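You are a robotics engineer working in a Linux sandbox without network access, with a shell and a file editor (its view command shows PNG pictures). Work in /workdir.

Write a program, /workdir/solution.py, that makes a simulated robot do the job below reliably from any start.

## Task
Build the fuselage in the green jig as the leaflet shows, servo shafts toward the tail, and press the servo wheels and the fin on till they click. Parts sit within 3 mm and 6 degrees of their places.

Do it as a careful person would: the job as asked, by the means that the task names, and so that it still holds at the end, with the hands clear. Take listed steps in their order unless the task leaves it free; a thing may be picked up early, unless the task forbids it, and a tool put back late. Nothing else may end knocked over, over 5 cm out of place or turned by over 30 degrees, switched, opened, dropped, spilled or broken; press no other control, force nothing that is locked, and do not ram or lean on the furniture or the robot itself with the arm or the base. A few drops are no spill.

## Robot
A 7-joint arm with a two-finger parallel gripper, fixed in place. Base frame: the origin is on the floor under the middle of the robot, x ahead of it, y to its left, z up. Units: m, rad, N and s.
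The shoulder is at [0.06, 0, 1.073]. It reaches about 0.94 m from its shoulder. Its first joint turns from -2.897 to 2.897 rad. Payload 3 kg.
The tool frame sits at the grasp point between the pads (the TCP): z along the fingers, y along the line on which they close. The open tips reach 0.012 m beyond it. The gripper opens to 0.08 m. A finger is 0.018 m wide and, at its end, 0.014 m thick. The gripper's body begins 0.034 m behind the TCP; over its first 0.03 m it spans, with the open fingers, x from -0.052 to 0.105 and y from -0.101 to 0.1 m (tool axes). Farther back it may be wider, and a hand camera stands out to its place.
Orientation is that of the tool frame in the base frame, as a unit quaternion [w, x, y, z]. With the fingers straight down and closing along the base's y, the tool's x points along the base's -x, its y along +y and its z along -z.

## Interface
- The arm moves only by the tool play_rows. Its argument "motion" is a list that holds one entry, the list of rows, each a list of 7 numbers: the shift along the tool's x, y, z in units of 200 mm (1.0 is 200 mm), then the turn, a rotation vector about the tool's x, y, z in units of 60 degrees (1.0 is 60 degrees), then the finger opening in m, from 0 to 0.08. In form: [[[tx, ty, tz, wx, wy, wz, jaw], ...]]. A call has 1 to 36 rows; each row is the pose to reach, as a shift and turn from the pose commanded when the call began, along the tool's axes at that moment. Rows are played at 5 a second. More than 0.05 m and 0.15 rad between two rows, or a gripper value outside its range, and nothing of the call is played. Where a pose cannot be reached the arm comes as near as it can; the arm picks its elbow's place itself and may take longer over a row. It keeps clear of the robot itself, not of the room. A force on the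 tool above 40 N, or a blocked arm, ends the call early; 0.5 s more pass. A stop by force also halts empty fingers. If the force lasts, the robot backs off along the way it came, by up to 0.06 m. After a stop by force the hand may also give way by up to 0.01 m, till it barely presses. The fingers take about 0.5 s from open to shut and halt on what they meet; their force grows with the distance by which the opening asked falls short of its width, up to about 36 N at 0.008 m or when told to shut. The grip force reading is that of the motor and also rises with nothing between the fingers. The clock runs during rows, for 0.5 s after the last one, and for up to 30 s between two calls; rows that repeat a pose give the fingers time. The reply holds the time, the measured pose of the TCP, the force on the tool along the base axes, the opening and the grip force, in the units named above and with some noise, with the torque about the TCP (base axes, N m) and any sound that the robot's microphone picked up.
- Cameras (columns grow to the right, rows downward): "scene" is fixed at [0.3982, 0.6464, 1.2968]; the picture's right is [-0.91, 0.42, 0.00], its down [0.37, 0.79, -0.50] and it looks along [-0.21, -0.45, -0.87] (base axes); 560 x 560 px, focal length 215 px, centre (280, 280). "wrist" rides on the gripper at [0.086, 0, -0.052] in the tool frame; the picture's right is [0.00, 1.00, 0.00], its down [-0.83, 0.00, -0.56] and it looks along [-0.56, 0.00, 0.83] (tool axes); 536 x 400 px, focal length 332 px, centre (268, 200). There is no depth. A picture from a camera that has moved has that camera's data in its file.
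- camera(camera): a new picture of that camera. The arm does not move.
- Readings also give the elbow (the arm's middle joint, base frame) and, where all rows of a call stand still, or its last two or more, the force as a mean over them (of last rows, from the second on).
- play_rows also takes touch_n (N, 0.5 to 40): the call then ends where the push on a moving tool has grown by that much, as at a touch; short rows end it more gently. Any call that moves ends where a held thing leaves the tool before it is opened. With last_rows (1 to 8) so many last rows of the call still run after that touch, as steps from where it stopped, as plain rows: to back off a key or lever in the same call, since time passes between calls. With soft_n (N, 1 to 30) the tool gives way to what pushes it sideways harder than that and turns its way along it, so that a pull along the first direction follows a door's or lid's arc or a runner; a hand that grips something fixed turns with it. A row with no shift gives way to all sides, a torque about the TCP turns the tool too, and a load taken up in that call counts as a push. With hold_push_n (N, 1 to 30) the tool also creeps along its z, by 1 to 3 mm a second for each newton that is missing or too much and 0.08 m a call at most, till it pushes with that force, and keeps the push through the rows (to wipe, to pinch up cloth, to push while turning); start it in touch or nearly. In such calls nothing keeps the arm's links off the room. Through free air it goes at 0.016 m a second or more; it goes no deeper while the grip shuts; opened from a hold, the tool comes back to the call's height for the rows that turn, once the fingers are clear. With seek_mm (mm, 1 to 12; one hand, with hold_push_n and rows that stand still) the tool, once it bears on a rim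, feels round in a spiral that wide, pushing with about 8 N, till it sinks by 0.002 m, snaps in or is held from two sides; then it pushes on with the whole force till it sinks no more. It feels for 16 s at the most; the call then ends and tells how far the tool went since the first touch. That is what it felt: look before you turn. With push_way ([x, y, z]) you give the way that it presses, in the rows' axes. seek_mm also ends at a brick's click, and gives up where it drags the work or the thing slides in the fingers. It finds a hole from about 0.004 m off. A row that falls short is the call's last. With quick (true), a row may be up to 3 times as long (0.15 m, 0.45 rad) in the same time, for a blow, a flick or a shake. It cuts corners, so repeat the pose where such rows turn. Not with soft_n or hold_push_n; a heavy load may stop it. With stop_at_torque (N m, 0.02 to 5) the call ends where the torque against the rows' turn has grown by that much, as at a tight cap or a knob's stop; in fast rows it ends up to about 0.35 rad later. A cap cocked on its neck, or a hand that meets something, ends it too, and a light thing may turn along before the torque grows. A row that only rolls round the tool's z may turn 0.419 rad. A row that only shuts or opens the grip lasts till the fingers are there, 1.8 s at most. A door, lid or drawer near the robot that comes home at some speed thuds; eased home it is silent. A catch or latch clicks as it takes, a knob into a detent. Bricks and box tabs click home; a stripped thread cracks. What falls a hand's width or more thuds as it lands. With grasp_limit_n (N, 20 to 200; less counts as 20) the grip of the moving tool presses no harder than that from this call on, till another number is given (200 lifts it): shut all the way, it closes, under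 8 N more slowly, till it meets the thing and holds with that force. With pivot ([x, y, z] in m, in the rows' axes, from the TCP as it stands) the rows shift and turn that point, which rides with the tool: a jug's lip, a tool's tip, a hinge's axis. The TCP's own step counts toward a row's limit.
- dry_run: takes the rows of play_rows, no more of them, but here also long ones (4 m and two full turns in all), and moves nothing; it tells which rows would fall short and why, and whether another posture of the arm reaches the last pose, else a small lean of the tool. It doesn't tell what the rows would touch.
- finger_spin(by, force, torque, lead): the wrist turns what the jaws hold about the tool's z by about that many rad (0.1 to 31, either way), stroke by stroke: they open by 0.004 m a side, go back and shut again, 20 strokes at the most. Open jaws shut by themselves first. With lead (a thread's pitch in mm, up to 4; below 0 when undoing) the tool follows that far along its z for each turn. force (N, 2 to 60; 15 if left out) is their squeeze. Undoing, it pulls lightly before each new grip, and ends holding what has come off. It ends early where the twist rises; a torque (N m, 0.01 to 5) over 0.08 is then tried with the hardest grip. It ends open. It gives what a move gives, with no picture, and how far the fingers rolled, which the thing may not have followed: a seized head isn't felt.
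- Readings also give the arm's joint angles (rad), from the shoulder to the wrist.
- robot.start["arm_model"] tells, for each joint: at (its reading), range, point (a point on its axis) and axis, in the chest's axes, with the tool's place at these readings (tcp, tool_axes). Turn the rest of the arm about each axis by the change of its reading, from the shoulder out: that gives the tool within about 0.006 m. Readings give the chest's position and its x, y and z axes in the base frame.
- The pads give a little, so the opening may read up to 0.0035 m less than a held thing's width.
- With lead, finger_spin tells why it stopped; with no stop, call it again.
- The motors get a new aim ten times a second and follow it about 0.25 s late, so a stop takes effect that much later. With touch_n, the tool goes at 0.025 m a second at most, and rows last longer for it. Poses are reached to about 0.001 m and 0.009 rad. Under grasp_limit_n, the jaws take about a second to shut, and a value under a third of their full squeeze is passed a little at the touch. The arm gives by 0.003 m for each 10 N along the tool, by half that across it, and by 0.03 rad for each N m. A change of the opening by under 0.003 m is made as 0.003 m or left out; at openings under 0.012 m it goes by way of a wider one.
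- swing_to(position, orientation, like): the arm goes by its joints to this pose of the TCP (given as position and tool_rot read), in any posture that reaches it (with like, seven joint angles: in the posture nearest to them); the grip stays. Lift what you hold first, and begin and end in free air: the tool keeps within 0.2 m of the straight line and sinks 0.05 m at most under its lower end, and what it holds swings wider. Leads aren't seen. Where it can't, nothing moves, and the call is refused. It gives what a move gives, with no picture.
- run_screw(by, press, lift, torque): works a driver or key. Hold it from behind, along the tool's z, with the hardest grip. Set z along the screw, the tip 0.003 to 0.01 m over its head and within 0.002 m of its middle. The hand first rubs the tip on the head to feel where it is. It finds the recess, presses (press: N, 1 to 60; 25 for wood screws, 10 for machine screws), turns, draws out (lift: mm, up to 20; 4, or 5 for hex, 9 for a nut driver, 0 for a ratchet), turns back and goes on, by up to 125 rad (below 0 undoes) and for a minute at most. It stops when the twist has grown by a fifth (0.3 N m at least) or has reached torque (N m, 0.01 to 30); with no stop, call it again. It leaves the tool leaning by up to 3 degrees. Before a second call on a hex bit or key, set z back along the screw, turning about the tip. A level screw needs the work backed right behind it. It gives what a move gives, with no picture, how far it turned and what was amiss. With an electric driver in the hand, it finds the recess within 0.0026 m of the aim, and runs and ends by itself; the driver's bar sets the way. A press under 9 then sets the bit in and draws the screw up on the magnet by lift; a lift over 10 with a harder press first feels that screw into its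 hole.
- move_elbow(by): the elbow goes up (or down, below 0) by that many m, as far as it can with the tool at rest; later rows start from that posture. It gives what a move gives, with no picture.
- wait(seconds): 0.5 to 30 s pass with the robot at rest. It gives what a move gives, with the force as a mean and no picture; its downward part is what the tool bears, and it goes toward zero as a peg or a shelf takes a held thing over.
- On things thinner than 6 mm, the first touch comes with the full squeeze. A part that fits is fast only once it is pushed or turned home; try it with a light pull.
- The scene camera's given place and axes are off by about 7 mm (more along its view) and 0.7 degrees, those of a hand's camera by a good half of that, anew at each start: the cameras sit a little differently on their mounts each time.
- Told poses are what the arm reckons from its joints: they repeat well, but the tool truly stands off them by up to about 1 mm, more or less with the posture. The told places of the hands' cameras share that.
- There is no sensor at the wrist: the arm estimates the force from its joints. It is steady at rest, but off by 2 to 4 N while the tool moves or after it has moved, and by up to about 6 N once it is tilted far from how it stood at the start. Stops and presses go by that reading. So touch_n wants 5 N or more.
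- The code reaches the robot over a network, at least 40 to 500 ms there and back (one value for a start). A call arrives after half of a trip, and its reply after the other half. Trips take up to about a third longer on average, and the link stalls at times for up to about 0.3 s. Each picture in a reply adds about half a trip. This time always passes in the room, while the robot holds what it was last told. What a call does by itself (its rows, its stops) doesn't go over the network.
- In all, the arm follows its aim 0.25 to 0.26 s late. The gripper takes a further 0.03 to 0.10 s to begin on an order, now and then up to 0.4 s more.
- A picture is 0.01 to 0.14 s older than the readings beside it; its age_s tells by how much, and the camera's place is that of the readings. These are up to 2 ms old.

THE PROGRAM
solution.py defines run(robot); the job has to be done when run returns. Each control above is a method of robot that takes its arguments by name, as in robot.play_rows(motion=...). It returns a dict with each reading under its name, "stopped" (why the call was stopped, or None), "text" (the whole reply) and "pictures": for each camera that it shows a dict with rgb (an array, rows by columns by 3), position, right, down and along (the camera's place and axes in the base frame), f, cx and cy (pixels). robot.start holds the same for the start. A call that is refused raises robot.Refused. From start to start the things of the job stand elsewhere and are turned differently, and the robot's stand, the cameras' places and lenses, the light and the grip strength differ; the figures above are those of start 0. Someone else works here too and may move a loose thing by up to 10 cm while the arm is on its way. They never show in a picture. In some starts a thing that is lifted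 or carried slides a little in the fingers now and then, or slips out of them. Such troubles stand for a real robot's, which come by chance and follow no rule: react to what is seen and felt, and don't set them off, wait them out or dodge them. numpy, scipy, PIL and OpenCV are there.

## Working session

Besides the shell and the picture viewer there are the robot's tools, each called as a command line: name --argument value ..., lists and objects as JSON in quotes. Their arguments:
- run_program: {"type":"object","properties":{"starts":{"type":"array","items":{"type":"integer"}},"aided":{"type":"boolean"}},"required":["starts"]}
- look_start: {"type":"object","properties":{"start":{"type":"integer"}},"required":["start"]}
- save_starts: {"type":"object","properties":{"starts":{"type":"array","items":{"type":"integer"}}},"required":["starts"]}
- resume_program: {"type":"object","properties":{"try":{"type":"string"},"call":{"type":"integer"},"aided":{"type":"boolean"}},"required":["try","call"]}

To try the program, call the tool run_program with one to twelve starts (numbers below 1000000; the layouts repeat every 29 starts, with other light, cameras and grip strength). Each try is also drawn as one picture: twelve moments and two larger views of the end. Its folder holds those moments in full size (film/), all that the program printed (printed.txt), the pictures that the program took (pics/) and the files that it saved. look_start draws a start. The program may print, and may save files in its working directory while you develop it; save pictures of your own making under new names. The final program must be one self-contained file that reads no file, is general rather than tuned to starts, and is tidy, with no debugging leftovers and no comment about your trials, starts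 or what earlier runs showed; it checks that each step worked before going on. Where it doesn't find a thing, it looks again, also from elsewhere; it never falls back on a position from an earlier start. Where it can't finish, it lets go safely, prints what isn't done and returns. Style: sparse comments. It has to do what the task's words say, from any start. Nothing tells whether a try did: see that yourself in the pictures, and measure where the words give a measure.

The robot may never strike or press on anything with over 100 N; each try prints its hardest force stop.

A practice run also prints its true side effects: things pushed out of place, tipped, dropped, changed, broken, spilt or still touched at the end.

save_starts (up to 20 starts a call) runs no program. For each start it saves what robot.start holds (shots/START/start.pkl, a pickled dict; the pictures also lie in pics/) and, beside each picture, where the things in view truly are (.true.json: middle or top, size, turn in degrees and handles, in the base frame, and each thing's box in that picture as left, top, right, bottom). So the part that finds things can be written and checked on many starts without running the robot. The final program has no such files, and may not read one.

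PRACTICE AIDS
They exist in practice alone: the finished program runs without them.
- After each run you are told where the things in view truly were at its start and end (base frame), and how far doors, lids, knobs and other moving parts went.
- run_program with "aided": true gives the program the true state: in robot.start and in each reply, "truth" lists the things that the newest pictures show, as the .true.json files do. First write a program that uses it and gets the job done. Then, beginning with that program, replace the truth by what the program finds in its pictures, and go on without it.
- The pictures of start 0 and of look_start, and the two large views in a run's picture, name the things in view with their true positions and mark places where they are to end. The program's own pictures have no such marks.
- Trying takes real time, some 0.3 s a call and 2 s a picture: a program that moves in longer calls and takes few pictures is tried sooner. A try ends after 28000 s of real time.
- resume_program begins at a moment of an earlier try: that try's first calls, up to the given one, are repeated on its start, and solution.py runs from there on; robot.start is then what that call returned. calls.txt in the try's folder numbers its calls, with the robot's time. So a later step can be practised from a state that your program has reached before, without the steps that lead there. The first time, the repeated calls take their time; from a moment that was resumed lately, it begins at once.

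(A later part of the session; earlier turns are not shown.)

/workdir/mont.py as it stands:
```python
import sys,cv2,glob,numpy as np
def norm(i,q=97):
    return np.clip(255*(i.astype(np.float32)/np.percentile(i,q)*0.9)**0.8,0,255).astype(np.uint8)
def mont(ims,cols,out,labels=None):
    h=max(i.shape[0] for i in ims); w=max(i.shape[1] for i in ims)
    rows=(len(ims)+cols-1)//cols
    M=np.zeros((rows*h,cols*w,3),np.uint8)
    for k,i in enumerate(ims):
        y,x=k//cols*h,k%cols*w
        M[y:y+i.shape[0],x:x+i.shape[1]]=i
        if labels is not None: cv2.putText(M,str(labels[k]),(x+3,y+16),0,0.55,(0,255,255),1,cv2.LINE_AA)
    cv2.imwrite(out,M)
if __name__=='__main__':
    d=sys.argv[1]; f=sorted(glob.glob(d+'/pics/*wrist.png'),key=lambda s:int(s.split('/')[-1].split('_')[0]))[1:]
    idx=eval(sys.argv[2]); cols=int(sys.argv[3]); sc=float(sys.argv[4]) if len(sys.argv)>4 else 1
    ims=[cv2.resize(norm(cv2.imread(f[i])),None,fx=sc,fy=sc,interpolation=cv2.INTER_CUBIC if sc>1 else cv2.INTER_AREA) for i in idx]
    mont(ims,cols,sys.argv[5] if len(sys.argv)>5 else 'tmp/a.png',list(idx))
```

```bash
cd /workdir && cat src/c_edges.py src/c_search.py
```

```text
# ---------------------------------------------------------------- pictures

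class View:
    """A picture, the pose of its camera, and the bodies of the hand that show in it."""

    def __init__(self, picture, camera, hand=()):
        self.rgb = np.asarray(picture['rgb'])
        self.f = picture['f']
        self.centre = np.array([picture['cx'], picture['cy']]) - 0.5
        self.size = np.array(self.rgb.shape[1::-1])
        self.camera = camera
        self.hand = list(hand)
        self.smooth = cv2.GaussianBlur(self.rgb.astype(np.float32), (0, 0), 0.6)

    def project(self, points):
        c = (points - self.camera[:3, 3]) @ self.camera[:3, :3]
        return c[..., :2] / np.maximum(c[..., 2:], 1e-3) * self.f + self.centre

    def rays(self, pixels):
        flat = (np.asarray(pixels, float) - self.centre) / self.f
        return np.concatenate([flat, np.ones_like(flat[..., :1])], -1) @ self.camera[:3, :3].T

    def at_height(self, pixels, z):
        rays, eye = self.rays(pixels), self.camera[:3, 3]
        return eye + rays * (z - eye[2]) / np.minimum(rays[..., 2:], -1e-3)

    def inside(self, pixels, border=3):
        return ((pixels > border) & (pixels < self.size - 1 - border)).all(-1)

    def visible(self, points, bodies, slack=0.4):
        """Which points are in the picture and not behind one of the (shape, pose) bodies."""
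        pixels = self.project(points)
        shown = self.inside(pixels)
        for shape, T in [(s, self.camera @ T) for s, T in self.hand] + list(bodies):
            back = inv(T)
            eye, local = apply(back, self.camera[:3, 3]), apply(back, points)
            for prism in shape.prisms:
                outline = self.project(apply(T, prism.corners))
                near = shown & ((pixels >= outline.min(0)) & (pixels <= outline.max(0))).all(1)
                if near.any():
                    shown[near] = ~prism.hides(local[near], eye, slack)
        return shown


def sample(image, pixels):
    flat = pixels.reshape(len(pixels), -1, 2).astype(np.float32)
    values = cv2.remap(image, flat, None, cv2.INTER_LINEAR, borderMode=cv2.BORDER_REPLICATE)
    return values.reshape(pixels.shape[:-1] + image.shape[2:])


def contours(shape, eye, creases=True):
    """The edge samples that face an eye: indices, points, and whether they are on the rim."""
    sight = unit(eye - shape.points)
    d1, d2 = (shape.n1 * sight).sum(1), (shape.n2 * sight).sum(1)
    rim = (d1 > 0) != (d2 > 0)
    crease = (d1 > 0.08) & (d2 > 0.08) & (shape.bend < 0.87) & creases
    index = np.flatnonzero(rim | crease)
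    rim, radius = rim[index], shape.radius[index, None]
    both = (shape.n1 + shape.n2)[index] / (1 + shape.bend[index, None])
    out = unit(np.cross(shape.tangent[index], sight[index]))
    out *= np.where((out * both).sum(1) < 0, -1, 1)[:, None]
    points = shape.points[index] + radius * (np.where(rim[:, None], out, unit(both)) - both)
    return index, points, out, rim


class Trace:
    """Where a body's edges should be in a view, and the steps in colour found near them."""

    def __init__(self, view, shape, T, others=(), most=700):
        self.view = view
        index, points, out, rim = contours(shape, apply(inv(T), view.camera[:3, 3]))
        placed = apply(T, points)
        pixels = view.project(placed)
        along = view.project(placed + shape.tangent[index] @ T[:3, :3].T * 0.1) - pixels
        keep = view.inside(pixels) & (np.linalg.norm(along, axis=1) * 10 * shape.length[index] > 1.5)
        self.stride = 1 + int(keep.sum() // (2 * most))
        keep &= np.arange(len(keep)) % self.stride == 0
        keep[keep] = view.visible(placed[keep], [(shape, T), *others])
        self.index, self.points, self.rim = index[keep], points[keep], rim[keep]
        self.pixels, self.along = pixels[keep], unit(along[keep])
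        self.normal = self.along @ np.array([[0, -1], [1, 0]])
        outward = view.project(placed[keep] + out[keep] @ T[:3, :3].T * 0.1) - self.pixels
        self.normal *= np.where((self.normal * outward).sum(1) < 0, -1, 1)[:, None]
        self.paint = shape.paint[self.index]
        self.weight = np.minimum(shape.share[self.index], 1) * np.where(self.rim, 1, 0.5)

    def __len__(self):
        return len(self.index)

    def search(self, reach, peaks=4):
        """Finds the clearest steps in colour across each edge sample."""
        offsets = np.arange(-reach - 1.5, reach + 1.6, 0.5)
        line = self.pixels[:, None] + offsets[:, None] * self.normal[:, None]
        left, mid, right = (sample(self.view.smooth, line + s * self.along[:, None]) for s in (-1.3, 0, 1.3))
        colour = (left + mid + right) / 3
        slope = np.linalg.norm(colour[:, 2:] - colour[:, :-2], axis=2)
        sideways = np.linalg.norm(left - right, axis=2)[:, 2:-2] / 2.6
        a, b, c = slope[:, :-2], slope[:, 1:-1], slope[:, 2:]
        contrast = b / (colour[:, 2:-2].mean(2) + 25)
        strength = contrast ** 2 / (contrast ** 2 + 0.09 ** 2) * b ** 2 / (b ** 2 + 6 * sideways ** 2 + 4)
        strength *= (b > a) & (b >= c) & self.view.inside(line[:, 2:-2], 1)
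        place = offsets[2:-2] + 0.25 * (a - c) / np.minimum(a + c - 2 * b, -1e-6)
        best = np.argsort(-strength * (1 + contrast) / (1 + (offsets[2:-2] / reach) ** 2), axis=1)[:, :peaks]
        self.found = np.clip(np.take_along_axis(place, best, 1), -reach - 1, reach + 1)
        self.strength = np.take_along_axis(strength, best, 1)

    def match(self, T, spread):
        """Per sample: the distance to the likeliest step, and how much it counts."""
        moved = ((self.view.project(apply(T, self.points)) - self.pixels) * self.normal).sum(1)
        gaps = self.found - moved[:, None]
        likely = self.strength * np.exp(-0.5 * (gaps / spread) ** 2)
        total = likely.sum(1)
        self.fit = likely.max(1)
        return (likely * gaps).sum(1) / (total + 1e-9), self.weight * total / (total + 0.25)

    def jacobian(self, T):
        """Pixels across each edge for a step of the body along its own axes."""
        to_camera = inv(self.view.camera) @ T
        c = apply(to_camera, self.points)
        depth = c[:, 2:]
        gain = np.c_[self.normal, -(self.normal * c[:, :2] / depth).sum(1)] * self.view.f / depth
        gain = gain @ to_camera[:3, :3]
        return np.c_[gain, np.cross(self.points, gain)]


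class Fit:
    """A body's pose, refined till its edges lie on those in the views."""

    def __init__(self, shape, guess, views, others=(), prior=None, reaches=(8, 4, 2.5), start=None):
        prior = stiffness(10, 10) if prior is None else prior
        self.pose = T = guess if start is None else start
        self.score, self.samples, self.information = 0.0, 0.0, np.zeros((6, 6))
        for reach in reaches:
            self.traces = [t for t in (Trace(v, shape, T, others) for v in views) if len(t) > 3]
            if not self.traces:
                return
            for trace in self.traces:
                trace.search(reach)
            for spread in np.geomspace(reach / 2, max(reach / 5, 0.6), 6):
                H, g = np.zeros((6, 6)), np.zeros(6)
                for trace in self.traces:
                    gap, weight = trace.match(T, spread)
                    J = trace.jacobian(T)
                    weighted = J.T * weight / (0.5 + spread) ** 2
                    H += weighted @ J
                    g += weighted @ gap
                T = nudged(T, np.linalg.solve(H + prior, 1.3 * g + prior @ difference(T, guess)))
        for trace in self.traces:
            trace.match(T, 0.9)
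        self.pose, self.information = T, H
        self.samples = sum(t.weight.sum() for t in self.traces)
        self.score = sum(t.weight @ t.fit for t in self.traces) / self.samples


# ---------------------------------------------------------------- looking for parts

# log of red over green, of blue over green, and of brightness, all against the table's
PAINTS = {'table': (0, 0, 0), 'paper': (0.02, -0.05, 0), 'green': (-0.24, -0.16, -0.55), 'floor': (0.14, -0.27, 0),
          'rack': (0.29, -0.4, -0.9), 'wood': (0.18, -0.3, -0.5), 'ply': (0.37, -0.53, -0.7),
          'dowel': (0.3, -0.5, -0.4), 'black': (0, 0.01, -1.35), 'grey': (-0.02, 0.02, -0.7),
          'white': (0.04, -0.03, -0.2), 'red': (1.2, -0.13, -0.85), 'navy': (-0.2, 0.3, -1.4),
          'blue': (-0.19, 0.53, -1.1), 'yellow': (0.23, -1.3, -0.8)}
LABELS = {paint: k for k, paint in enumerate([*PAINTS, 'beyond', 'hand'])}
RANDOM = np.random.default_rng(0)


class Clues:
    """A view at half size, compared with the bodies that are known to be in it."""

    def __init__(self, view, bodies):
        self.view = view
        small = cv2.resize(view.smooth, None, fx=0.5, fy=0.5, interpolation=cv2.INTER_AREA)
        self.labels = np.full(small.shape[:2], LABELS['beyond'], np.uint8)
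        self.outlines = np.zeros_like(self.labels)
        self.add([(TABLE, np.eye(4)), (FIXTURES, np.eye(4)), *bodies])
        logs = np.log(small + 6)
        light = logs.mean(2)
        known = self.labels < len(PAINTS)
        expected = np.array([*PAINTS.values(), (0, 0, 0), (0, 0, 0)], np.float32)[self.labels]
        tones = np.dstack([logs[..., 0] - logs[..., 1], logs[..., 2] - logs[..., 1], light])
        plain = np.isin(self.labels, [LABELS[p] for p in ('table', 'green', 'floor')]) & (small.max(2) < 250)
        self.tones = tones - np.median((tones - expected)[plain if plain.sum() > 300 else ...].reshape(-1, 3), 0)
        self.noise = 0.9 / np.exp(light)
        shade = np.where(known, self.tones[..., 2] - expected[..., 2], -0.2)
        window = int(view.f * 22 / max(view.camera[2, 3], 100)) * 2 + 1
        self.tones[..., 2] -= (cv2.medianBlur(np.clip(shade * 50 + 170, 0, 255).astype(np.uint8), window) - 170.0) / 50
        dx, dy = (cv2.Sobel(np.log(view.smooth + 20), -1, *way) / 8 for way in ((1, 0), (0, 1)))
        slant = np.dstack([(dy * dy - dx * dx).sum(2), -2 * (dx * dy).sum(2)])
        slant /= (np.linalg.norm(slant, axis=2) + 0.07 ** 2)[..., None]
        self.slant = cv2.resize(slant, None, fx=0.5, fy=0.5, interpolation=cv2.INTER_AREA)

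    def add(self, bodies):
        view = self.view
        prisms = [(apply(T, p.corners)[:, 2].max(), p, T) for shape, T in bodies for p in shape.prisms]
        fingers = [(1e3, p, view.camera @ T) for shape, T in view.hand for p in shape.prisms]
        for _, prism, T in sorted(prisms, key=lambda entry: entry[0]) + fingers:
            faces = self.faces(prism, T)
            cv2.fillPoly(self.outlines, faces[:len(prism.rings)], 0, shift=2)
            for face in [faces[:len(prism.rings)], *([f] for f in faces[len(prism.rings):])]:
                cv2.fillPoly(self.labels, face, LABELS[prism.paint], shift=2)
            cv2.polylines(self.outlines, faces, True, 1, 2, shift=2)
        self.maps = {}

    def faces(self, prism, T):
        """The rings of the near end, then the near sides, in quarters of the small picture's pixels."""
        to_camera = inv(self.view.camera) @ T
        eye = inv(to_camera)[:3, 3] @ prism.axes
        near = prism.hi if eye[2] > prism.lo else prism.lo
        ends = [[prism.lift(corner, w) for corner in (prism.a, prism.b)] for w in (prism.lo, prism.hi)]
        sides = np.stack([*ends[0], *ends[1][::-1]], 1)[((eye[:2] - prism.a) * prism.normal).sum(1) > 0]
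        polygons = [apply(to_camera, face) for face in [*(prism.lift(ring, near) for ring in prism.rings), *sides]]
        return [((c[:, :2] / c[:, 2:] * self.view.f + self.view.centre - 0.5) * 2).astype(np.int32)
                for c in map(in_front, polygons)]

    def density(self, paint):
        tone = np.array(PAINTS[paint], np.float32)
        depth = np.linalg.norm(tone[:2])
        u, v = tone[:2] / depth if depth else (1, 0)
        a, b, light = (self.tones - tone).transpose(2, 0, 1)
        gloss = 0.3 if paint in ('red', 'navy', 'blue', 'yellow') else 0.13
        base = 0.012 if paint == 'table' else 0.02
        spreads = (base + gloss * depth + self.noise, base + gloss * depth / 4 + self.noise,
                   0.16 if paint == 'table' else 0.25 if paint in ('rack', 'green', 'floor', 'paper') else 0.4)
        misfit = sum((x / s) ** 2 for x, s in zip((a * u + b * v, b * u - a * v, light), spreads))
        return (1 + misfit / 6) ** -4.5 / (15 * spreads[0] * spreads[1] * spreads[2])

    def evidence(self, paint):
        """From -1 to 1: how much better the paint explains each pixel than what is known to be there."""
        if 'known' not in self.maps:
            known = np.zeros(self.labels.shape, np.float32)
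            for name, label in LABELS.items():
                there = cv2.dilate((self.labels == label).astype(np.uint8), np.ones((3, 3), np.uint8))
                if name in PAINTS and there.any():
                    known = np.maximum(known, self.density(name) * there)
            self.maps['known'] = known
        if paint not in self.maps:
            own, known = self.density(paint), self.maps['known']
            trust = np.ones(len(LABELS), np.float32)
            trust[[LABELS['paper'], LABELS['beyond'], LABELS['hand']]] = 0.5, 0.3, 0
            self.maps[paint] = (own - known - 0.1) / (own + known + 0.2) * trust[self.labels]
        return self.maps[paint]

    def layers(self, paints, blur):
        """The paints' evidence and the unexplained edges, blurred by some mm, with an empty border."""
        fresh = np.where(self.labels == LABELS['hand'], 0, 1 - 0.6 * self.outlines)[..., None].astype(np.float32)
        stack = np.dstack([*(self.evidence(p) for p in paints), self.slant * fresh])
        sigma = max(0.5, blur * self.view.f / 2 / max(self.view.camera[2, 3], 100))
        stack = cv2.GaussianBlur(stack, (0, 0), sigma)
        stack[..., -2:] *= 0.7 + 1.2 * sigma
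        return np.pad(stack, ((1, 1), (1, 1), (0, 0)))


def in_front(polygon, near=20):
    """A polygon in a camera's axes, cut off where it comes too near."""
    ahead = polygon[:, 2] > near
    if ahead.all():
        return polygon
    kept = []
    for a, b in zip(polygon, np.roll(polygon, -1, 0)):
        kept += [a] if a[2] > near else []
        kept += [a + (b - a) * (near - a[2]) / (b[2] - a[2])] if (a[2] > near) != (b[2] > near) else []
    return np.array(kept or [(-1e3, 0, near)])


class Scorer:
    """Rates many poses of a shape at once by a few of its surface and edge points."""

    def __init__(self, shape, clues, blur, count):
        paints = sorted(set(shape.skin_paint))
        skin = RANDOM.choice(len(shape.skin), count)
        share = shape.share * np.where(shape.bend < 0.87, 1, 0.15)
        edge = RANDOM.choice(len(shape.points), count, p=share / share.sum())
        self.points = np.c_[np.vstack([shape.skin[skin], shape.points[edge]]), np.ones(2 * count)].T.astype(np.float32)
        normals = np.vstack([shape.skin_normal[skin], shape.n1[edge], shape.n2[edge]])
        feet = np.vstack([shape.skin[skin], shape.points[edge], shape.points[edge]])
        self.planes = np.c_[normals, -(normals * feet).sum(1)].T.astype(np.float32)
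        self.tangent = shape.tangent[edge].T.astype(np.float32)
        self.sharp = (shape.bend[edge] < 0.87) * np.float32(0.4)
        self.paint = np.searchsorted(paints, shape.skin_paint[skin])
        self.layers = [(c.view, c.layers(paints, blur)) for c in clues]
        self.middle, self.count = shape.middle, count

    def __call__(self, poses):
        total, views, n = np.zeros(len(poses)), np.zeros(len(poses)), self.count
        middles = place_all(poses, self.middle[None])[:, 0]
        for view, layers in self.layers:
            shown = np.flatnonzero(view.inside(view.project(middles), -40))
            to_camera = (inv(view.camera) @ poses[shown])[:, :3].astype(np.float32)
            x, y, z = (to_camera @ self.points).transpose(1, 0, 2)
            z = np.maximum(z, 20)
            x, y = x / z, y / z
            rows, columns, depth = layers.shape
            cell = (np.clip(y * (view.f / 2) + (view.centre[1] + 2.5) / 2, 0, rows - 1).astype(np.int32) * columns
                    + np.clip(x * (view.f / 2) + (view.centre[0] + 2.5) / 2, 0, columns - 1).astype(np.int32)) * depth
            eye = -np.einsum('nij,ni->nj', to_camera[..., :3], to_camera[..., 3])
            facing = (eye @ self.planes[:3] + self.planes[3]) / np.linalg.norm(eye - self.middle, axis=1)[:, None]
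            flat = layers.ravel()
            colour = flat[cell[:, :n] + self.paint]
            tx, ty, tz = (to_camera[..., :3] @ self.tangent).transpose(1, 0, 2)
            tx, ty = tx - x[:, n:] * tz, ty - y[:, n:] * tz
            slant = ((tx * tx - ty * ty) * flat[cell[:, n:] + depth - 2]
                     + 2 * tx * ty * flat[cell[:, n:] + depth - 1]) / (np.hypot(tx, ty) + 1e-6)
            one, other = facing[:, n:2 * n] > 0, facing[:, 2 * n:] > 0
            total[shown] += (4 * (colour * np.maximum(facing[:, :n], 0)).mean(1)
                             + 2.5 * (slant * ((one != other) + (one & other) * self.sharp)).mean(1))
            views[shown] += (colour != 0).mean(1)
        return total / (views + 0.7)


def proposals(shape, clues, count):
    """Random resting poses that put the shape over pixels of its own paint."""
    names, areas = np.unique(shape.skin_paint, return_counts=True)
    paint = names[areas.argmax()]
    odds = [(np.maximum(cv2.blur(c.evidence(paint), (2, 2)) - 0.3, 0) + 0.01 * (1 - c.outlines) * (c.labels == 0)
             * np.linalg.norm(c.slant, axis=2) ** 2 + 1e-6).ravel() * (c.labels.ravel() < len(PAINTS)) for c in clues]
    source = RANDOM.choice(len(clues), count, p=unit(np.sqrt([float(o.sum()) + 1e-9 for o in odds])) ** 2)
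    faces = np.array([(0, 0, 0)] * 9 + [(1, 0, 0), (-1, 0, 0)] * 2 + [(0, 1, 0), (0, -1, 0), (2, 0, 0)]) * math.pi / 2
    lean = RANDOM.normal(size=(count, 3)) * (0.4, 0.4, 0) * RANDOM.choice([0, 0, 0.3, 1], (count, 1))
    axes = (Rotation.from_rotvec(RANDOM.uniform(0, 2 * math.pi, (count, 1)) * EZ) * Rotation.from_rotvec(lean)
            * Rotation.from_rotvec(RANDOM.choice(faces, count))).as_matrix()
    poses = np.tile(np.eye(4), (count, 1, 1))
    poses[:, :3, :3] = axes
    rest = np.where(RANDOM.random(count) < 0.85, RANDOM.choice([0, 0, 4, 4, 8, 16], count), RANDOM.uniform(0, 80, count))
    poses[:, 2, 3] = rest - (axes[:, 2] @ shape.corners.T).min(1)
    spots = np.einsum('nij,nj->ni', axes, RANDOM.choice(shape.skin[shape.skin_paint == paint], count))
    for k, (clue, chance) in enumerate(zip(clues, odds)):
        mine = source == k
        cells = np.searchsorted(np.cumsum(chance, dtype=float), RANDOM.random(mine.sum()) * chance.sum(dtype=float))
        pixels = np.c_[cells % clue.labels.shape[1], cells // clue.labels.shape[1]] * 2 + 0.5
        heights = (poses[mine, 2, 3] + spots[mine, 2])[:, None]
        poses[mine, :2, 3] = (clue.view.at_height(pixels, heights) - spots[mine])[:, :2]
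    middles = place_all(poses, shape.middle[None])[:, 0, :2]
    return poses[((middles > TABLE.low[:2]) & (middles < TABLE.high[:2])).all(1)]


def climb(shape, poses, clues, level=False):
    """Improves the best of many poses by ever smaller random steps, and returns the few that lead."""
    half = (shape.high - shape.low) / 2
    arms = np.sqrt((half ** 2).sum() - half ** 2) + 4
    pace = min(6.0, 2.5 + half.max() / 20)
    scorer = Scorer(shape, clues, 0.6 * pace, 48)
    scores = scorer(poses)
    for k, (kept, tries, size) in enumerate([(120, 10, 1), (60, 14, 1), (36, 20, 0.8), (24, 24, 0.6), (16, 30, 0.45),
                                             (12, 36, 0.3), (8, 40, 0.2), (8, 40, 0.15)]):
        if k == 3:
            scorer = Scorer(shape, clues, 1.0, 150)
        poses = poses[np.argsort(-scores)[:kept]]
        steps = RANDOM.normal(size=(len(poses), tries, 6)) * (RANDOM.random((len(poses), tries, 6)) < 0.5) * pace * size
        steps[:, 0] = 0
        steps = steps.reshape(-1, 6)
        children = np.repeat(poses, tries, 0)
        middles = place_all(children, shape.middle[None])[:, 0] + steps[:, :3] * (1, 1, 0.6 * (not level))
        if level:
            children[:, :3, :3] = Rotation.from_rotvec(steps[:, 5:] / arms[2] * EZ).as_matrix() @ children[:, :3, :3]
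        else:
            children[:, :3, :3] = children[:, :3, :3] @ Rotation.from_rotvec(steps[:, 3:] / arms).as_matrix()
        children[:, :3, 3] = middles - children[:, :3, :3] @ shape.middle
        scores = scorer(children).reshape(-1, tries)
        poses, scores = children[np.arange(len(poses)) * tries + scores.argmax(1)], scores.max(1)
    order = np.argsort(-scores)
    return poses[order], scores[order]


CUBE_TURNS = [pose(axes=R) for R in Rotation.create_group('O').as_matrix()]


def agreement(shape, T, clues, others):
    """From -1 to 1: how well the colours in the views go with the shape at this pose."""
    picks = np.arange(0, len(shape.skin), 1 + len(shape.skin) // 500)
    points, normals, paints = apply(T, shape.skin[picks]), shape.skin_normal[picks] @ T[:3, :3].T, shape.skin_paint[picks]
    total, area = 0.0, 1.0
    for clue in clues:
        facing = (unit(clue.view.camera[:3, 3] - points) * normals).sum(1)
        shown = facing > 0.1
        shown[shown] = clue.view.visible(points[shown], [(shape, T), *others])
        for paint in set(paints[shown]):
            mine = shown & (paints == paint)
            total += facing[mine] @ sample(clue.evidence(paint), clue.view.project(points[mine]) / 2 - 0.25)
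            area += facing[mine].sum()
    return total / area


def best_views(clues, shape, T, count=4):
    """The views that show most of a body, and from nearest."""
    points = apply(T, shape.skin[::1 + len(shape.skin) // 40])

    def worth(clue):
        return clue.view.visible(points, []).mean() ** 2 / np.linalg.norm(clue.view.camera[:3, 3] - points.mean(0))

    return sorted([c for c in clues if worth(c) > 0], key=worth)[-count:]


class Sighting:
    """A pose of a shape, fitted to the views and rated by its edges and colours."""

    def __init__(self, shape, guess, clues, others, prior=None, reaches=(5, 3, 2.5)):
        fit = Fit(shape, guess, [c.view for c in clues], others, prior, reaches)
        self.pose, self.information, self.edges = fit.pose, fit.information, fit.score
        self.colours = agreement(shape, fit.pose, clues, others)
        self.quality = self.edges + 0.4 * self.colours


def search(shape, clues, others, hints=()):
    """The best sighting of a shape anywhere in the views."""
    poses, _ = climb(shape, np.array([*proposals(shape, clues, 5000), *hints] or [np.eye(4)]), clues)
    about = [shift(*shape.middle) @ R @ shift(*-shape.middle) for R in CUBE_TURNS]
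    near = best_views(clues, shape, poses[0], 5)
    turned, _ = climb(shape, np.array([poses[0] @ R for R in about]), near)
    leaders = []
    for T in [*turned[:3], *poses[:3], *hints]:
        if all(max(apart(T, other)) > 3 for other in leaders):
            leaders.append(T)
    sightings = [Sighting(shape, T, best_views(clues, shape, T, 5), others, stiffness(3, 8)) for T in leaders]
    return max(sightings, key=lambda s: s.quality)
```

```bash
cd /workdir && cat src/d_jig.py src/e_arm.py src/f_parts.py
```

```text
# ---------------------------------------------------------------- finding the jig

TABLE_HEIGHT = 740.0


def spot_jig(views):
    """The jig's rough pose in the base frame and how well its colours match, from 0 to 1."""
    cell, half = 6, 170
    axis = np.arange(-half, half + 1) * cell
    ground = np.dstack([*np.meshgrid(axis, axis), np.full((len(axis),) * 2, TABLE_HEIGHT + 14)])
    tones, seen = np.zeros(ground.shape[:2] + (2,), np.float32), np.zeros(ground.shape[:2], np.float32)
    for view in views:
        pixels = view.project(ground)
        r, g, b = sample(view.smooth, pixels).transpose(2, 0, 1)
        tone = np.dstack([(g - r) / (g + r + 25) / 0.13, (r - b) / (r + b + 25) / 0.18])
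        tones += np.clip(tone, 0, 1) * view.inside(pixels)[..., None]
        seen += view.inside(pixels)
    tones /= np.maximum(seen, 1)[..., None]
    x, y = np.meshgrid(axis[half - 80:half + 81] + 235, axis[half - 80:half + 81])

    def within(x0, x1, y0, y1):
        return ((x > x0) & (x < x1) & (y > y0) & (y < y1)).astype(np.float32)

    plate, floor, board = within(-30, 500, -52, 52), within(4, 266, -28, 28), within(535, 665, -185, 150)
    green = plate - floor - 0.6 * (within(-60, 530, -80, 80) - plate + floor)
    warm = 0.6 * floor - 0.3 * (plate - floor) + 0.2 * (board - within(400, 530, 55, 200))
    best = (-1, None)
    for yaw in np.arange(0, 360, 2.5):
        spin = cv2.getRotationMatrix2D((80, 80), -yaw, 1)
        match = sum(cv2.filter2D(np.ascontiguousarray(tones[..., k]), -1, cv2.warpAffine(mask, spin, mask.shape))
                    for k, mask in enumerate((green, warm)))
        if match.max() > best[0]:
            best = match.max(), pose(ground.reshape(-1, 3)[match.argmax()]) @ turn(EZ, yaw) @ shift(-235, 0, -14)
    return best[1], best[0] / (green.clip(0).sum() + warm.clip(0).sum())


def calibrate(shots, jig_pose, mount, hand):
    """Solves for the jig's pose and the camera's seat on the hand from (tool pose, picture) shots."""
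    def views_with(step):
        back, seat = inv(nudged(jig_pose, step[:6])), nudged(mount, step[6:])
        return [back @ tool @ seat for tool, _ in shots]

    def misfits(step):
        parts = [root @ difference(seen, inv(camera)) for (seen, root), camera in zip(found, views_with(step))]
        damped = [part / (1 + part @ part / 12) ** 0.25 for part in parts]
        return np.concatenate([*damped, step * np.sqrt(np.diag(stiffness(20, 3)))[[*range(6)] * 2]])

    step = np.zeros(12)
    for reaches in ((22, 12, 6), (10, 5, 3), (4, 2.5)):
        found, scores = [], []
        for (_, picture), camera in zip(shots, views_with(step)):
            view = View(picture, camera, hand)
            fit = Fit(FIXTURES, np.eye(4), [view], prior=camera_prior(camera, reaches[0] / 2, reaches[0] / 15),
                      reaches=reaches)
            spread = np.linalg.inv(fit.information + 1e-6 * np.eye(6)) + np.linalg.inv(camera_prior(camera, 0.5, 0.08))
            found.append((inv(camera) @ fit.pose, np.linalg.cholesky(np.linalg.inv(spread)).T))
            scores.append(fit.score)
        step = least_squares(misfits, step, x_scale=[1, 1, 1, 0.003, 0.003, 0.003] * 2).x
    return nudged(jig_pose, step[:6]), nudged(mount, step[6:]), np.median(scores)


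def camera_prior(camera, mm, degrees):
    """How well the fixtures' pose is known when the camera's is known this well."""
    carry = adjoint(inv(camera))
    return carry.T @ stiffness(mm, degrees) @ carry


# ---------------------------------------------------------------- the arm

class Trouble(Exception):
    """A step did not work; the caller looks again and retries."""


class Kinematics:
    """The arm's joints, for choosing poses that it reaches with ease."""

    def __init__(self, start):
        model = start['arm_model']
        chest = pose(np.array(start['chest position']) * 1000, np.array(start['chest axes']).T)
        self.rest = np.array(model['at'])
        self.limits = np.array(model['range']).T
        self.point = apply(chest, np.array(model['point']) * 1000)
        self.axis = unit(np.array(model['axis']) @ chest[:3, :3].T)
        self.tool = chest @ pose(np.array(model['tcp']) * 1000, np.array(model['tool_axes']).T)

    def forward(self, q):
        """Tool poses and Jacobians (m, rad) for rows of joint angles."""
        R, p = np.tile(np.eye(3), (len(q), 1, 1)), np.zeros((len(q), 3))
        axes, points = [], []
        for axis, point, angle in zip(self.axis, self.point, (q - self.rest).T):
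            axes.append(R @ axis)
            points.append(R @ point + p)
            R = R @ Rotation.from_rotvec(angle[:, None] * axis).as_matrix()
            p = points[-1] - R @ point
        T = np.tile(np.eye(4), (len(q), 1, 1))
        T[:, :3, :3], T[:, :3, 3] = R @ self.tool[:3, :3], R @ self.tool[:3, 3] + p
        axes, levers = np.stack(axes, 1), T[:, None, :3, 3] - np.stack(points, 1)
        return T, np.concatenate([np.cross(axes, levers / 1000), axes], 2).transpose(0, 2, 1)

    def solve(self, goals):
        """Elbow-up joint angles for each pose, and how strained they are (inf: out of reach)."""
        goals = np.array(goals)
        wrist = goals[:, :3, 3] - 200 * goals[:, :3, 2] - self.point[0]
        q = np.tile([0, 0.3, 0, 1.9, 0, 0.9, 0], (len(goals), 1))
        q[:, 0] = np.arctan2(wrist[:, 1], wrist[:, 0])
        middle = self.limits[:, 6].mean()
        roll = q[:, 0] - np.arctan2(-goals[:, 0, 1], goals[:, 1, 1])
        q[:, 6] = (roll - middle + math.pi) % (2 * math.pi) - math.pi + middle
        for step in range(24):
            T, J = self.forward(q)
            twist = Rotation.from_matrix(goals[:, :3, :3] @ T[:, :3, :3].transpose(0, 2, 1)).as_rotvec()
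            error = np.c_[(goals[:, :3, 3] - T[:, :3, 3]) / 1000, twist]
            inverse = J.transpose(0, 2, 1) @ np.linalg.inv(J @ J.transpose(0, 2, 1) + 3e-4 * np.eye(6))
            ease = -q * np.array([0, 0, 0.5, 0, 0.15, 0, 0]) * (step < 18)
            change = ease + (inverse @ (error[..., None] - J @ ease[..., None]))[..., 0]
            q += change / np.maximum(1, np.abs(change).max(1, keepdims=True) / 0.5)
            q[:, 3] = np.maximum(q[:, 3], 0.55)
        room = np.minimum(q - self.limits[0], self.limits[1] - q).min(1)
        strain = (4 * np.maximum(0.3 - room, 0) + 2 * np.maximum(1.0 - q[:, 3], 0)
                  + 2 * np.maximum(0.3 - q[:, 5], 0) + 0.5 * np.maximum(np.abs(q[:, 4]) - 0.7, 0))
        reached = (np.abs(error[:, :3]).max(1) < 0.001) & (np.abs(twist).max(1) < 0.004) & (room > 0.05)
        return q, np.where(reached, strain, np.inf)


class Arm:
    """The robot's controls, in mm and with poses in the base frame."""

    def __init__(self, robot):
        self.robot = robot
        self.kinematics = Kinematics(robot.start)
        self.read(robot.start)
        self.jaw = min(self.width, 80.0)

    def read(self, reply):
        w, x, y, z = reply['tool_rot']
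        self.pose = pose(np.array(reply['position']) * 1000, Rotation.from_quat([x, y, z, w]).as_matrix())
        self.joints = np.array(reply['joint angles'])
        self.force = np.array(reply['wrist_force'])
        self.width = reply['width'] * 1000
        self.stopped = reply['stopped']
        self.text = reply['text']

    def rows(self, poses):
        steps = [difference(self.pose, T) for T in poses]
        return [[*map(float, s[:3] / 200), *map(float, s[3:] / (60 * DEG)), self.jaw / 1000] for s in steps]

    def play(self, poses, **options):
        self.read(self.robot.play_rows(motion=[self.rows(poses)], **options))

    def reaches(self, poses):
        picks = np.unique(np.linspace(0, len(poses) - 1, 30).round().astype(int))
        try:
            return 'would fall short' not in self.robot.dry_run(motion=[self.rows([poses[i] for i in picks])])['text']
        except self.robot.Refused:
            return False

    def follow(self, path, pace=40, **options):
        """Moves through the poses, with up to pace mm a row. Tells whether nothing stopped it."""
        path = list(path)
        while path:
            rows, here = [], self.pose
            while path and len(rows) < 34 and apart(self.pose, here)[1] < 140:
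                step = difference(here, path[0])
                n = math.ceil(max(np.linalg.norm(step[:3]) / pace, np.linalg.norm(step[3:]) / min(0.13, pace / 200), 1e-6))
                here = nudged(here, step / n)
                rows.append(here)
                if n == 1:
                    path.pop(0)
            self.play(rows + rows[-1:] * (not options), **options)
            if self.stopped:
                return False
        return True

    def set_jaw(self, mm, **options):
        self.jaw = float(np.clip(mm, 0, 80))
        self.play([self.pose] * 3, **options)

    def rest(self, seconds=0.5):
        self.read(self.robot.wait(seconds=seconds))

    def swing(self, goal, joints):
        x, y, z, w = map(float, Rotation.from_matrix(goal[:3, :3]).as_quat())
        self.read(self.robot.swing_to(position=list(map(float, goal[:3, 3] / 1000)), orientation=[w, x, y, z],
                                      like=list(map(float, joints))))

    def picture(self, camera='wrist'):
        return self.robot.camera(camera=camera)['pictures'][camera]


def camera_pose(picture):
    axes = np.array([picture['right'], picture['down'], picture['along']]).T
    return pose(np.array(picture['position']) * 1000, Rotation.from_matrix(axes).as_matrix())


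# ---------------------------------------------------------------- the hand

DOWN = pose(axes=np.diag([1.0, -1.0, -1.0]))
TIP = 12.0


def finger(sign):
    pad = rect(0, 14, -9, 10.5)
    shank = [(9, -9), (14, -9), (26, -25), (26, -37), (13, -37), (13, -20)]
    return Shape([Prism('hand', 'x', -9.5, 9.5, np.multiply(pad, (sign, 1))),
                  Prism('hand', 'x', -10.5, 10.5, np.multiply(shank, (sign, 1)))], 8)


FINGERS = {sign: finger(sign) for sign in (-1, 1)}
PALM = Shape([box('hand', -24, 24, -102, 102, -70, -35), box('hand', -33, 33, -103, 103, -105, -70),
              box('hand', -53, -24, -19, 19, -75, -43), box('hand', 72, 100, -17, 17, -85, -44),
              box('hand', 24, 111, -17, 17, -100, -57), post('hand', 0, 0, 55, -140, -105, 10),
              post('hand', 0, 0, 95, -260, -140, 12)], 9)
FINGER_SKIN = Shape([box('hand', -9, 9, 0, 14, -9, TIP), box('hand', -10, 10, 6, 20, -17, -9),
                     box('hand', -10.5, 10.5, 10, 26, -35, -17)], 3).cloud


def finger_points(jaw):
    one = FINGER_SKIN + (0, jaw / 2, 0)
    return np.vstack([one, one * (1, -1, 1)])


class Room:
    """Heights of all that stands on the table, for keeping the hand clear of it."""
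    corner, cells = np.array([-600, -900]), (1600, 1600)

    def __init__(self, clouds):
        points = np.vstack(clouds)
        heights = np.zeros(self.cells, np.float32)
        np.maximum.at(heights, self.index(points), points[:, 2].astype(np.float32))
        self.widened = {0: heights}

    def index(self, points):
        cell = np.clip((points[..., :2] - self.corner + 0.5).astype(int), 0, self.cells[0] - 1)
        return cell[..., 0], cell[..., 1]

    def height(self, points, margin):
        if margin not in self.widened:
            self.widened[margin] = cv2.dilate(self.widened[0], np.ones((2 * margin + 1,) * 2, np.uint8))
        return self.widened[margin][self.index(points)]

    def gap(self, poses, points, margin):
        """Per pose: how far the points stay above all that is within the margin of them."""
        placed = place_all(poses, points)
        return (placed[..., 2] - self.height(placed, margin)).min(1)


# ---------------------------------------------------------------- the parts and their places

PAD = np.array(list(itertools.product(np.linspace(-8.4, 8.4, 13), [0], np.linspace(-8.4, 10.4, 20))))
HALF_TURN = turn(EZ, 180)


class Grip:
    """A way to hold a part: the tool's pose in the part's frame, and the width between the pads."""

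    def __init__(self, tool, width, cost):
        self.tool, self.width, self.cost = tool, width, cost


def grips(shape, across, width, spots, backs=(0,), pitches=range(-60, 61, 10), cost=0.0):
    """Grips that shut across an axis, aimed at the spots and drawn back from them; much contact is cheap."""
    axes = pose(axes=np.array([np.cross(across, -EZ), across, -EZ]).T)
    tools = np.array([shift(*spot) @ axes @ turn(EY, pitch) @ shift(z=-back)
                      for spot in spots for pitch in pitches for back in backs])
    touching = [shape.contains(place_all(tools, PAD + side * (width / 2 - 0.7) * EY).reshape(-1, 3)) for side in (-1, 1)]
    areas = (touching[0] & touching[1]).reshape(len(tools), -1).sum(1) * 1.39
    levers = np.linalg.norm((tools[:, :3, 3] - shape.middle)[:, :2], axis=1)
    return [Grip(tool @ flip, width, cost + 0.6 * math.log(1 + 100 / area) + lever / 80)
            for tool, area, lever in zip(tools, areas, levers) if area > 10 for flip in (np.eye(4), HALF_TURN)]


class Part:
    """One piece of the kit. It goes home along a straight line of the given length."""

    def __init__(self, name, shape, holds, goal, travel, twins=(), home=None, clicks=False):
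        self.name, self.shape, self.grips, self.goal, self.travel = name, shape, holds, goal, travel
        self.twins = [np.eye(4), *twins]
        self.home, self.clicks = home, clicks
        self.pose, self.placed = None, False

    def cloud(self, T=None):
        return apply(self.pose if T is None else T, self.shape.cloud)


def kit():
    """The parts in the leaflet's order."""
    all_round = range(-180, 180, 10)
    parts = []
    for name, shape, goal in (('battery', Shape(battery()), shift(45, 0, 35)),
                              ('receiver', Shape(receiver(), 1.5), shift(135, 0, 40))):
        holds = [grip for k in (0, 1) for grip in grips(shape, np.eye(3)[k], 2 * shape.high[k], [(0, 0, 0)],
                                                        range(0, 19, 3), all_round, shape.high[k] / 100)]
        parts.append(Part(name, shape, holds, goal, 9, [HALF_TURN]))
    names, racked = ('firewall', 'window former', 'forked former', 'low former'), (97, 321, -15, 209)
    for name, prisms, x, rack in zip(names, formers(), SLOTS, racked):
        shape = Shape(prisms)
        top = shape.high[2]
        holds = grips(shape, EX, 3, [(0, y, z) for y in (-22, 0, 22) for z in (top - 7, top - 14, 44)],
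                      pitches=range(-30, 31, 10))
        holds += grips(shape, EY, 58.4, [(0, 0, top - 8)], (0, 4, 8), cost=3)
        parts.append(Part(name, shape, holds, shift(x, 0, 4), 12, [HALF_TURN], shift(rack, 105, 4) @ turn(EZ, 90)))
    shape = Shape(side())
    holds = grips(shape, EY, 3, [(x, 0, z) for x in (-20, 0, 20) for z in (52, 58)], pitches=range(-30, 31, 10))
    parts += [Part('side', shape, holds, shift(135, y, 16), 25) for y in (31, -31)]
    shape = Shape(boom())
    holds = grips(shape, EY, 10, [(x, 0, 0) for x in range(-130, 100, 15)], (0, 3, 6), range(-40, 41, 10))
    parts.append(Part('boom', shape, holds, shift(330, 0, 43), 18))
    shape = Shape(servo_plate(), 1.5)
    holds = grips(shape, EX, 52, [(0, y, 0) for y in (-12, 0, 12)], (4, 7, 9, 10, 11, 12), range(-30, 31, 5))
    holds += grips(shape, EY, 73, [(0, 0, 0)], (4, 7, 9, 10, 11, 12), range(-30, 31, 5), 1)
    parts.append(Part('servo plate', shape, holds, shift(225, 0, 60.5), 7,
                      [HALF_TURN, turn(EX, 180), turn(EY, 180)]))
    shape = Shape(servo(), 1.2)
    holds = grips(shape, EX, 22.8, [(0, 0, 5)], (9.7, 11), range(-40, 41, 10))
    holds += grips(shape, EY, 11.8, [(0, 0, 3), (0, 0, -5)], (0, 5, 10, 13), all_round, 0.7)
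    holds += grips(shape, EX, 32, [(0, 0, 1)], (0, 3, 6, 9), all_round, 0.7)
    parts += [Part('servo', shape, holds, shift(225, y, 62), 16) for y in (17, -17)]
    shape = Shape(wheel(), 1.2)
    holds = grips(shape, EX, 21, [(0, 0, 7.2)], (4, 6, 8, 10), range(-50, 51, 10))
    holds = [Grip(turn(EZ, a) @ g.tool, g.width, g.cost) for g in holds for a in range(0, 180, 30)]
    parts += [Part('servo wheel', shape, holds, shift(230.5, y, 74), 4, [turn(EZ, a) for a in range(30, 360, 30)],
                   clicks=True) for y in (17, -17)]
    shape = Shape(dowel())
    holds = grips(shape, EX, 6, [(0, y, 0) for y in (-44, 44)], (0, 3), range(-20, 21, 10))
    holds += grips(shape, EX, 6, [(0, y, 0) for y in (-44, 0, 44)], (6, 8.5), range(-20, 21, 10), 0.5)
    parts += [Part('dowel', shape, holds, shift(135 + x, 0, 72), 83, [HALF_TURN], shift(410, y, 19) @ turn(EZ, 90))
              for x, y in zip(DOWEL_HOLES, (-80, -120))]
    shape = Shape(hatch())
    holds = grips(shape, EY, 34, [(x, 0, 12) for x in (8, 16)], (4, 7, 10), range(-40, 41, 10))
    holds += grips(shape, EY, 65, [(0, 0, 1.5)], (6, 9, 11), range(-40, 41, 10), 1)
    parts.append(Part('hatch', shape, holds, shift(43, 0, 61), 5))
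    shape = Shape(tailplane())
    holds = grips(shape, EX, 58, [(0, 0, 0)], (6, 8, 9.5), range(-30, 31, 10))
    parts.append(Part('tailplane', shape, holds, shift(465, 0, 53), 13, [turn(EX, 180)]))
    shape = Shape(fin())
    holds = grips(shape, EY, 4, [(x, 0, z) for x in (8, 15) for z in (53, 60)], pitches=range(-30, 31, 10))
    parts.append(Part('fin', shape, holds, shift(465, 0, 55), 9, clicks=True))
    return parts
```

```bash
cd /workdir && cat dev.py tmp/sv.py tmp/t7.py; ls runs runs/010* | head -60
```

```text
import sys,os,glob,pickle,json,time
sys.path.insert(0,'/workdir')
for f in sorted(glob.glob('/workdir/src/*.py')): exec(compile(open(f).read(),f,'exec'))
from mont import mont,norm
def things(i):
    t=json.load(open(f'/workdir/shots/{i}/pics/000_scene.true.json'))['things']
    tw=json.load(open(f'/workdir/shots/{i}/pics/000_wrist.true.json'))['things']
    for x in tw:
        if not any(y['name']==x['name'] and y['centre']==x['centre'] for y in t): t.append(x)
    return t
def true_jig(t):
    F=[x for x in t if x['name'] in('forked former','firewall','low former','window former')]
    X={'forked former':-15,'firewall':97,'low former':209,'window former':321}
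    R=turn(EZ,F[0]['yaw']-90)
    o=np.mean([np.array(x['centre'])*1000-apply(R,(X[x['name']],105,0)) for x in F],0); o[2]=740
    return pose(o)@R
def draw(view,bodies,s=3,crop=None,others=(),col=(0,255,0)):
    im=cv2.resize(norm(view.rgb[...,::-1]),None,fx=s,fy=s,interpolation=cv2.INTER_CUBIC); allp=[]
    for k,(sh,T) in enumerate(bodies):
        t=Trace(view,sh,T,[b for j,b in enumerate(bodies) if j!=k]+list(others),most=5000)
        for p,a,r in zip(t.pixels,t.along,t.rim):
            q=(p+.5)*s-.5; allp.append(q)
            cv2.line(im,tuple(((q-a*1.2)*16).astype(int)),tuple(((q+a*1.2)*16).astype(int)),col if r else (0,255,255),1,cv2.LINE_AA,4)
    if crop:
        c=(np.min(allp,0)+np.max(allp,0))/2 if allp else np.zeros(2); w,h=(crop,crop) if np.isscalar(crop) else crop
        x=int(np.clip(c[0]-w/2,0,max(im.shape[1]-w,0))); y=int(np.clip(c[1]-h/2,0,max(im.shape[0]-h,0))); im=im[y:y+h,x:x+w]
    return im
def ypr(T): return '(%.1f %.1f %.1f | %.1f %.1f %.1f)'%(*T[:3,3],*Rotation.from_matrix(T[:3,:3]).as_euler('ZYX',degrees=True))
def hand_at(mount,jaw): return [(FINGERS[s],inv(mount)@shift(y=s*jaw/2)) for s in (-1,1)]
class Data:
    def __init__(s,n):
        d=sorted(glob.glob(f'/workdir/runs/01[0-9]_start{n}/log.pkl'))[0]
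        L=s.L=pickle.load(open(d,'rb')); s.J,s.M,cams=pickle.load(open(d.replace('log','cal'),'rb')); s.n=n
        allv=L['views']+[v for t,c in L['close'] for v in c]
        V=[None if v is None else View(v[1],c,hand_at(s.M,80)) for v,c in zip(allv,cams)]
        k=len(L['views']); s.survey=V[:k]; s.things=[t for t in L['things'] if 'yaw' in t]
        for t in s.things: t['at']=apply(inv(s.J),np.array(t['centre'])*1000); t['hd']=(t['yaw']-heading(s.J)+180)%360-180
        s.close=[(t,[v for v in V[k+2*i:k+2*i+2] if v is not None]) for i,(t,c) in enumerate(L['close'])]
        for t,_ in s.close: t['at']=apply(inv(s.J),np.array(t['centre'])*1000); t['hd']=(t['yaw']-heading(s.J)+180)%360-180
def crop(view,p,mm=40,out=160):
    c=view.project(np.array(p,float)); r=mm*view.f/np.linalg.norm(view.camera[:3,3]-p); s=out/(2*r)
    return cv2.warpAffine(norm(view.rgb[...,::-1]),np.array([[-s,0,out/2+s*c[0]],[0,-s,out/2+s*c[1]]]),(out,out),flags=cv2.INTER_CUBIC)
exec(open('/workdir/dev.py').read())
FIXED=Shape(jig()+racks())
def camera_toward(target, distance, azimuth, tilt):
    axes = turn(EZ, azimuth) @ turn(EY, tilt) @ pose(axes=np.array([-EY, -EX, -EZ]).T)
    return pose(target) @ axes @ shift(z=-distance)
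SURVEY=[(235,0,430,0,10),(0,-110,340,-35,25),(-40,110,380,20,15),(200,150,380,-20,25),(230,-120,330,50,8),(450,-100,330,-55,35),(600,-110,330,10,5),
        (600,120,360,-25,30),(430,190,380,10,20),(520,0,330,60,35),(150,0,330,0,45)]
def run(robot):
    arm=Arm(robot); log={'start':{k:v for k,v in robot.start.items()},'views':[],'close':[]}
    pics=robot.start['pictures']
    mount=inv(arm.pose)@camera_pose(pics['wrist'])
    J,sc=spot_jig([View(p,camera_pose(p)) for p in pics.values()])
    up=arm.pose.copy(); up[2,3]=max(up[2,3],740+330); arm.follow([up])
    wall=np.array([(x,y,min(270,(y-190)*1.8)) for x in range(-100,480,8) for y in range(190,420,8)],float)
    room=Room([wall,np.array([(x,y,80) for x in range(-300,700,20) for y in range(-260,330,20)],float)])
    hand=np.vstack([PALM.cloud,finger_points(80)[::6]])
    T=[]
    def shot(x,y,z,d,az,tilt,m=12):
        base=apply(inv(J),arm.kinematics.point[0])
        a0=math.atan2(base[1]-y,base[0]-x)/DEG
        opts=[(da,dt,dd) for da in range(-60,61,15) for dt in (-15,0,10,20,30) for dd in (0,40)]
        P=np.array([camera_toward((x,y,z),d+dd,a0+az+da,tilt+dt)@inv(mount) for da,dt,dd in opts])
        q,strain=arm.kinematics.solve(J@P)
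        cost=strain+np.array([abs(da)/60+abs(dt)/25+dd/100 for da,dt,dd in opts])+np.where(room.gap(P,hand,12)>15,0,np.inf)
        for lift in range(4):
            for i in np.argsort(cost)[:8]:
                if not np.isfinite(cost[i]): continue
                path=inv(J)@arm.kinematics.forward(np.linspace(arm.joints,q[i],25))[0]
                if room.gap(path[1:],hand,12).min()>8: break
            else:
                arm.follow([shift(z=40)@arm.pose]); continue
            break
        else: print('no path',x,y); return
        try: arm.swing(J@P[i],q[i])
        except robot.Refused as e: print('refused',e); return
        if arm.stopped: print(arm.stopped)
        arm.rest(0.5)
        r=robot.camera(camera='wrist'); p=r['pictures']['wrist']
        for t in r.get('truth',[]):
            if not any(u['name']==t['name'] and np.linalg.norm(np.subtract(u['centre'],t['centre']))<0.004 for u in T): T.append(t)
        return arm.pose,p,r.get('truth')
    for k,(x,y,d,az,tilt) in enumerate(SURVEY):
        v=shot(x,y,0,d,az,tilt)
        if v: log['views'].append(v)
        if k==0: J,sc=spot_jig([View(v[1],camera_pose(v[1]))])
    for t in list(T):
        if any(n in t['name'] for n in ('battery','receiver','servo','hatch','boom')):
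            c=apply(inv(J),np.array(t['centre'])*1000)
            log['close'].append((t,[shot(*c,190,az,tilt) for az,tilt in ((-35,35),(35,22))]))
    log['J']=J; log['mount']=mount; log['things']=T
    pickle.dump(log,open('log.pkl','wb'))
exec(open('/workdir/dev.py').read())
K=[(n,f,[shift(x,105,4)@turn(EZ,90)]) for n,f,x in zip(('firewall','window former','forked former','low former'),formers(),(97,321,-15,209))]
K+=[('wing dowel',dowel(),[shift(410,y,19)@turn(EZ,90)]) for y in (-80,-120)]
K+=[('tailplane',tailplane(),[]),('tail fin',fin(),[]),('nose hatch',hatch(),[]),('small battery',battery(),[]),('micro servo',servo(),[]),('micro servo',servo(),[]),
   ('fuselage side',side(),[]),('fuselage side',side(),[]),('tail boom',boom(),[]),('servo plate',servo_plate(),[]),('receiver',receiver(),[]),('servo wheel',wheel(),[]),('servo wheel',wheel(),[])]
K=[(n,Shape(p,1.5 if 'servo' in n else 2),h) for n,p,h in K]
for n in map(int,sys.argv[1:]):
    D=Data(n); t0=time.time()
    C=[Clues(v,[]) for v in D.survey]
    P=np.array([shift(x,y)@turn(EZ,a)@LEAFLET_LEAN for x,y,a in RANDOM.uniform((50,150,-20),(330,290,20),(3000,3))])
    p,s=climb(LEAFLET,P,C,level=True); B=[(FIXTURES,np.eye(4)),(LEAFLET,p[0])]
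    for c in C: c.add(B[1:])
    out=['leaf %s %.2f'%(ypr(p[0]),s[0])]; R=[]
    for name,sh,h in K:
        s=Sighting(sh,h[0],best_views(C,sh,h[0]),B,stiffness(3,3)) if h else search(sh,C,B)
        B.append((sh,s.pose)); R.append((name,s.pose))
        for c in C: c.add(B[-1:])
        m=apply(s.pose,sh.middle); ts=[t for t in D.things if t['name']==name]
        msg='%s %.2f %.2f'%(name.split()[-1][:5],s.edges,s.colours)
        tilt=np.degrees(np.arccos(np.clip(s.pose[2,2],-1,1)))
        t=min(ts,key=lambda t:np.linalg.norm(t['at']-m)) if ts else None
        if t is None or ('wheel' in name and len(ts)<2 and np.linalg.norm(t['at']-m)>10): msg+=' [%d %d %d t%d]'%(*m,tilt)
        else:
            per=360 if name in('micro servo','nose hatch','tail boom','fuselage side','tailplane','tail fin') else 180
            dy=(heading(s.pose)-t['hd']+per/2)%per-per/2
            if name in ('small battery','receiver','servo plate'): tilt=min(tilt,180-tilt)
            if np.linalg.norm(t['at']-m)>3.5 or (abs(dy)>4 and 'wheel' not in name) or (abs(tilt-t['tilt'])>4 and 'dowel' not in name): msg+=' BAD d%.0f y%.0f t%.0f/%d'%(np.linalg.norm(t['at']-m),dy,tilt,t['tilt'])
            elif s.edges>0.4 and s.colours>0.3: continue
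        out.append(msg)
    print(n,'%.0fs'%(time.time()-t0),' | '.join(out),flush=True)
    pickle.dump((p[0],R),open(f'tmp/found{n}.pkl','wb'))
runs:
002_start1
004_start18
005_start23
006_start23
007_start23
008_start0
008_start1
008_start2
009_start0
009_start1
009_start2
010_start29
010_start30
010_start31
010_start32
010_start33
010_start34
010_start35
010_start36
010_start37
010_start38

runs/010_start29:
cal.pkl
calls.txt
film
film.png
log.pkl
pics
printed.txt
solution.py

runs/010_start30:
cal.pkl
calls.txt
film
film.png
log.pkl
pics
printed.txt
solution.py

runs/010_start31:
cal.pkl
calls.txt
film
film.png
log.pkl
pics
printed.txt
solution.py

runs/010_start32:
cal.pkl
calls.txt
film
film.png
log.pkl
pics
```

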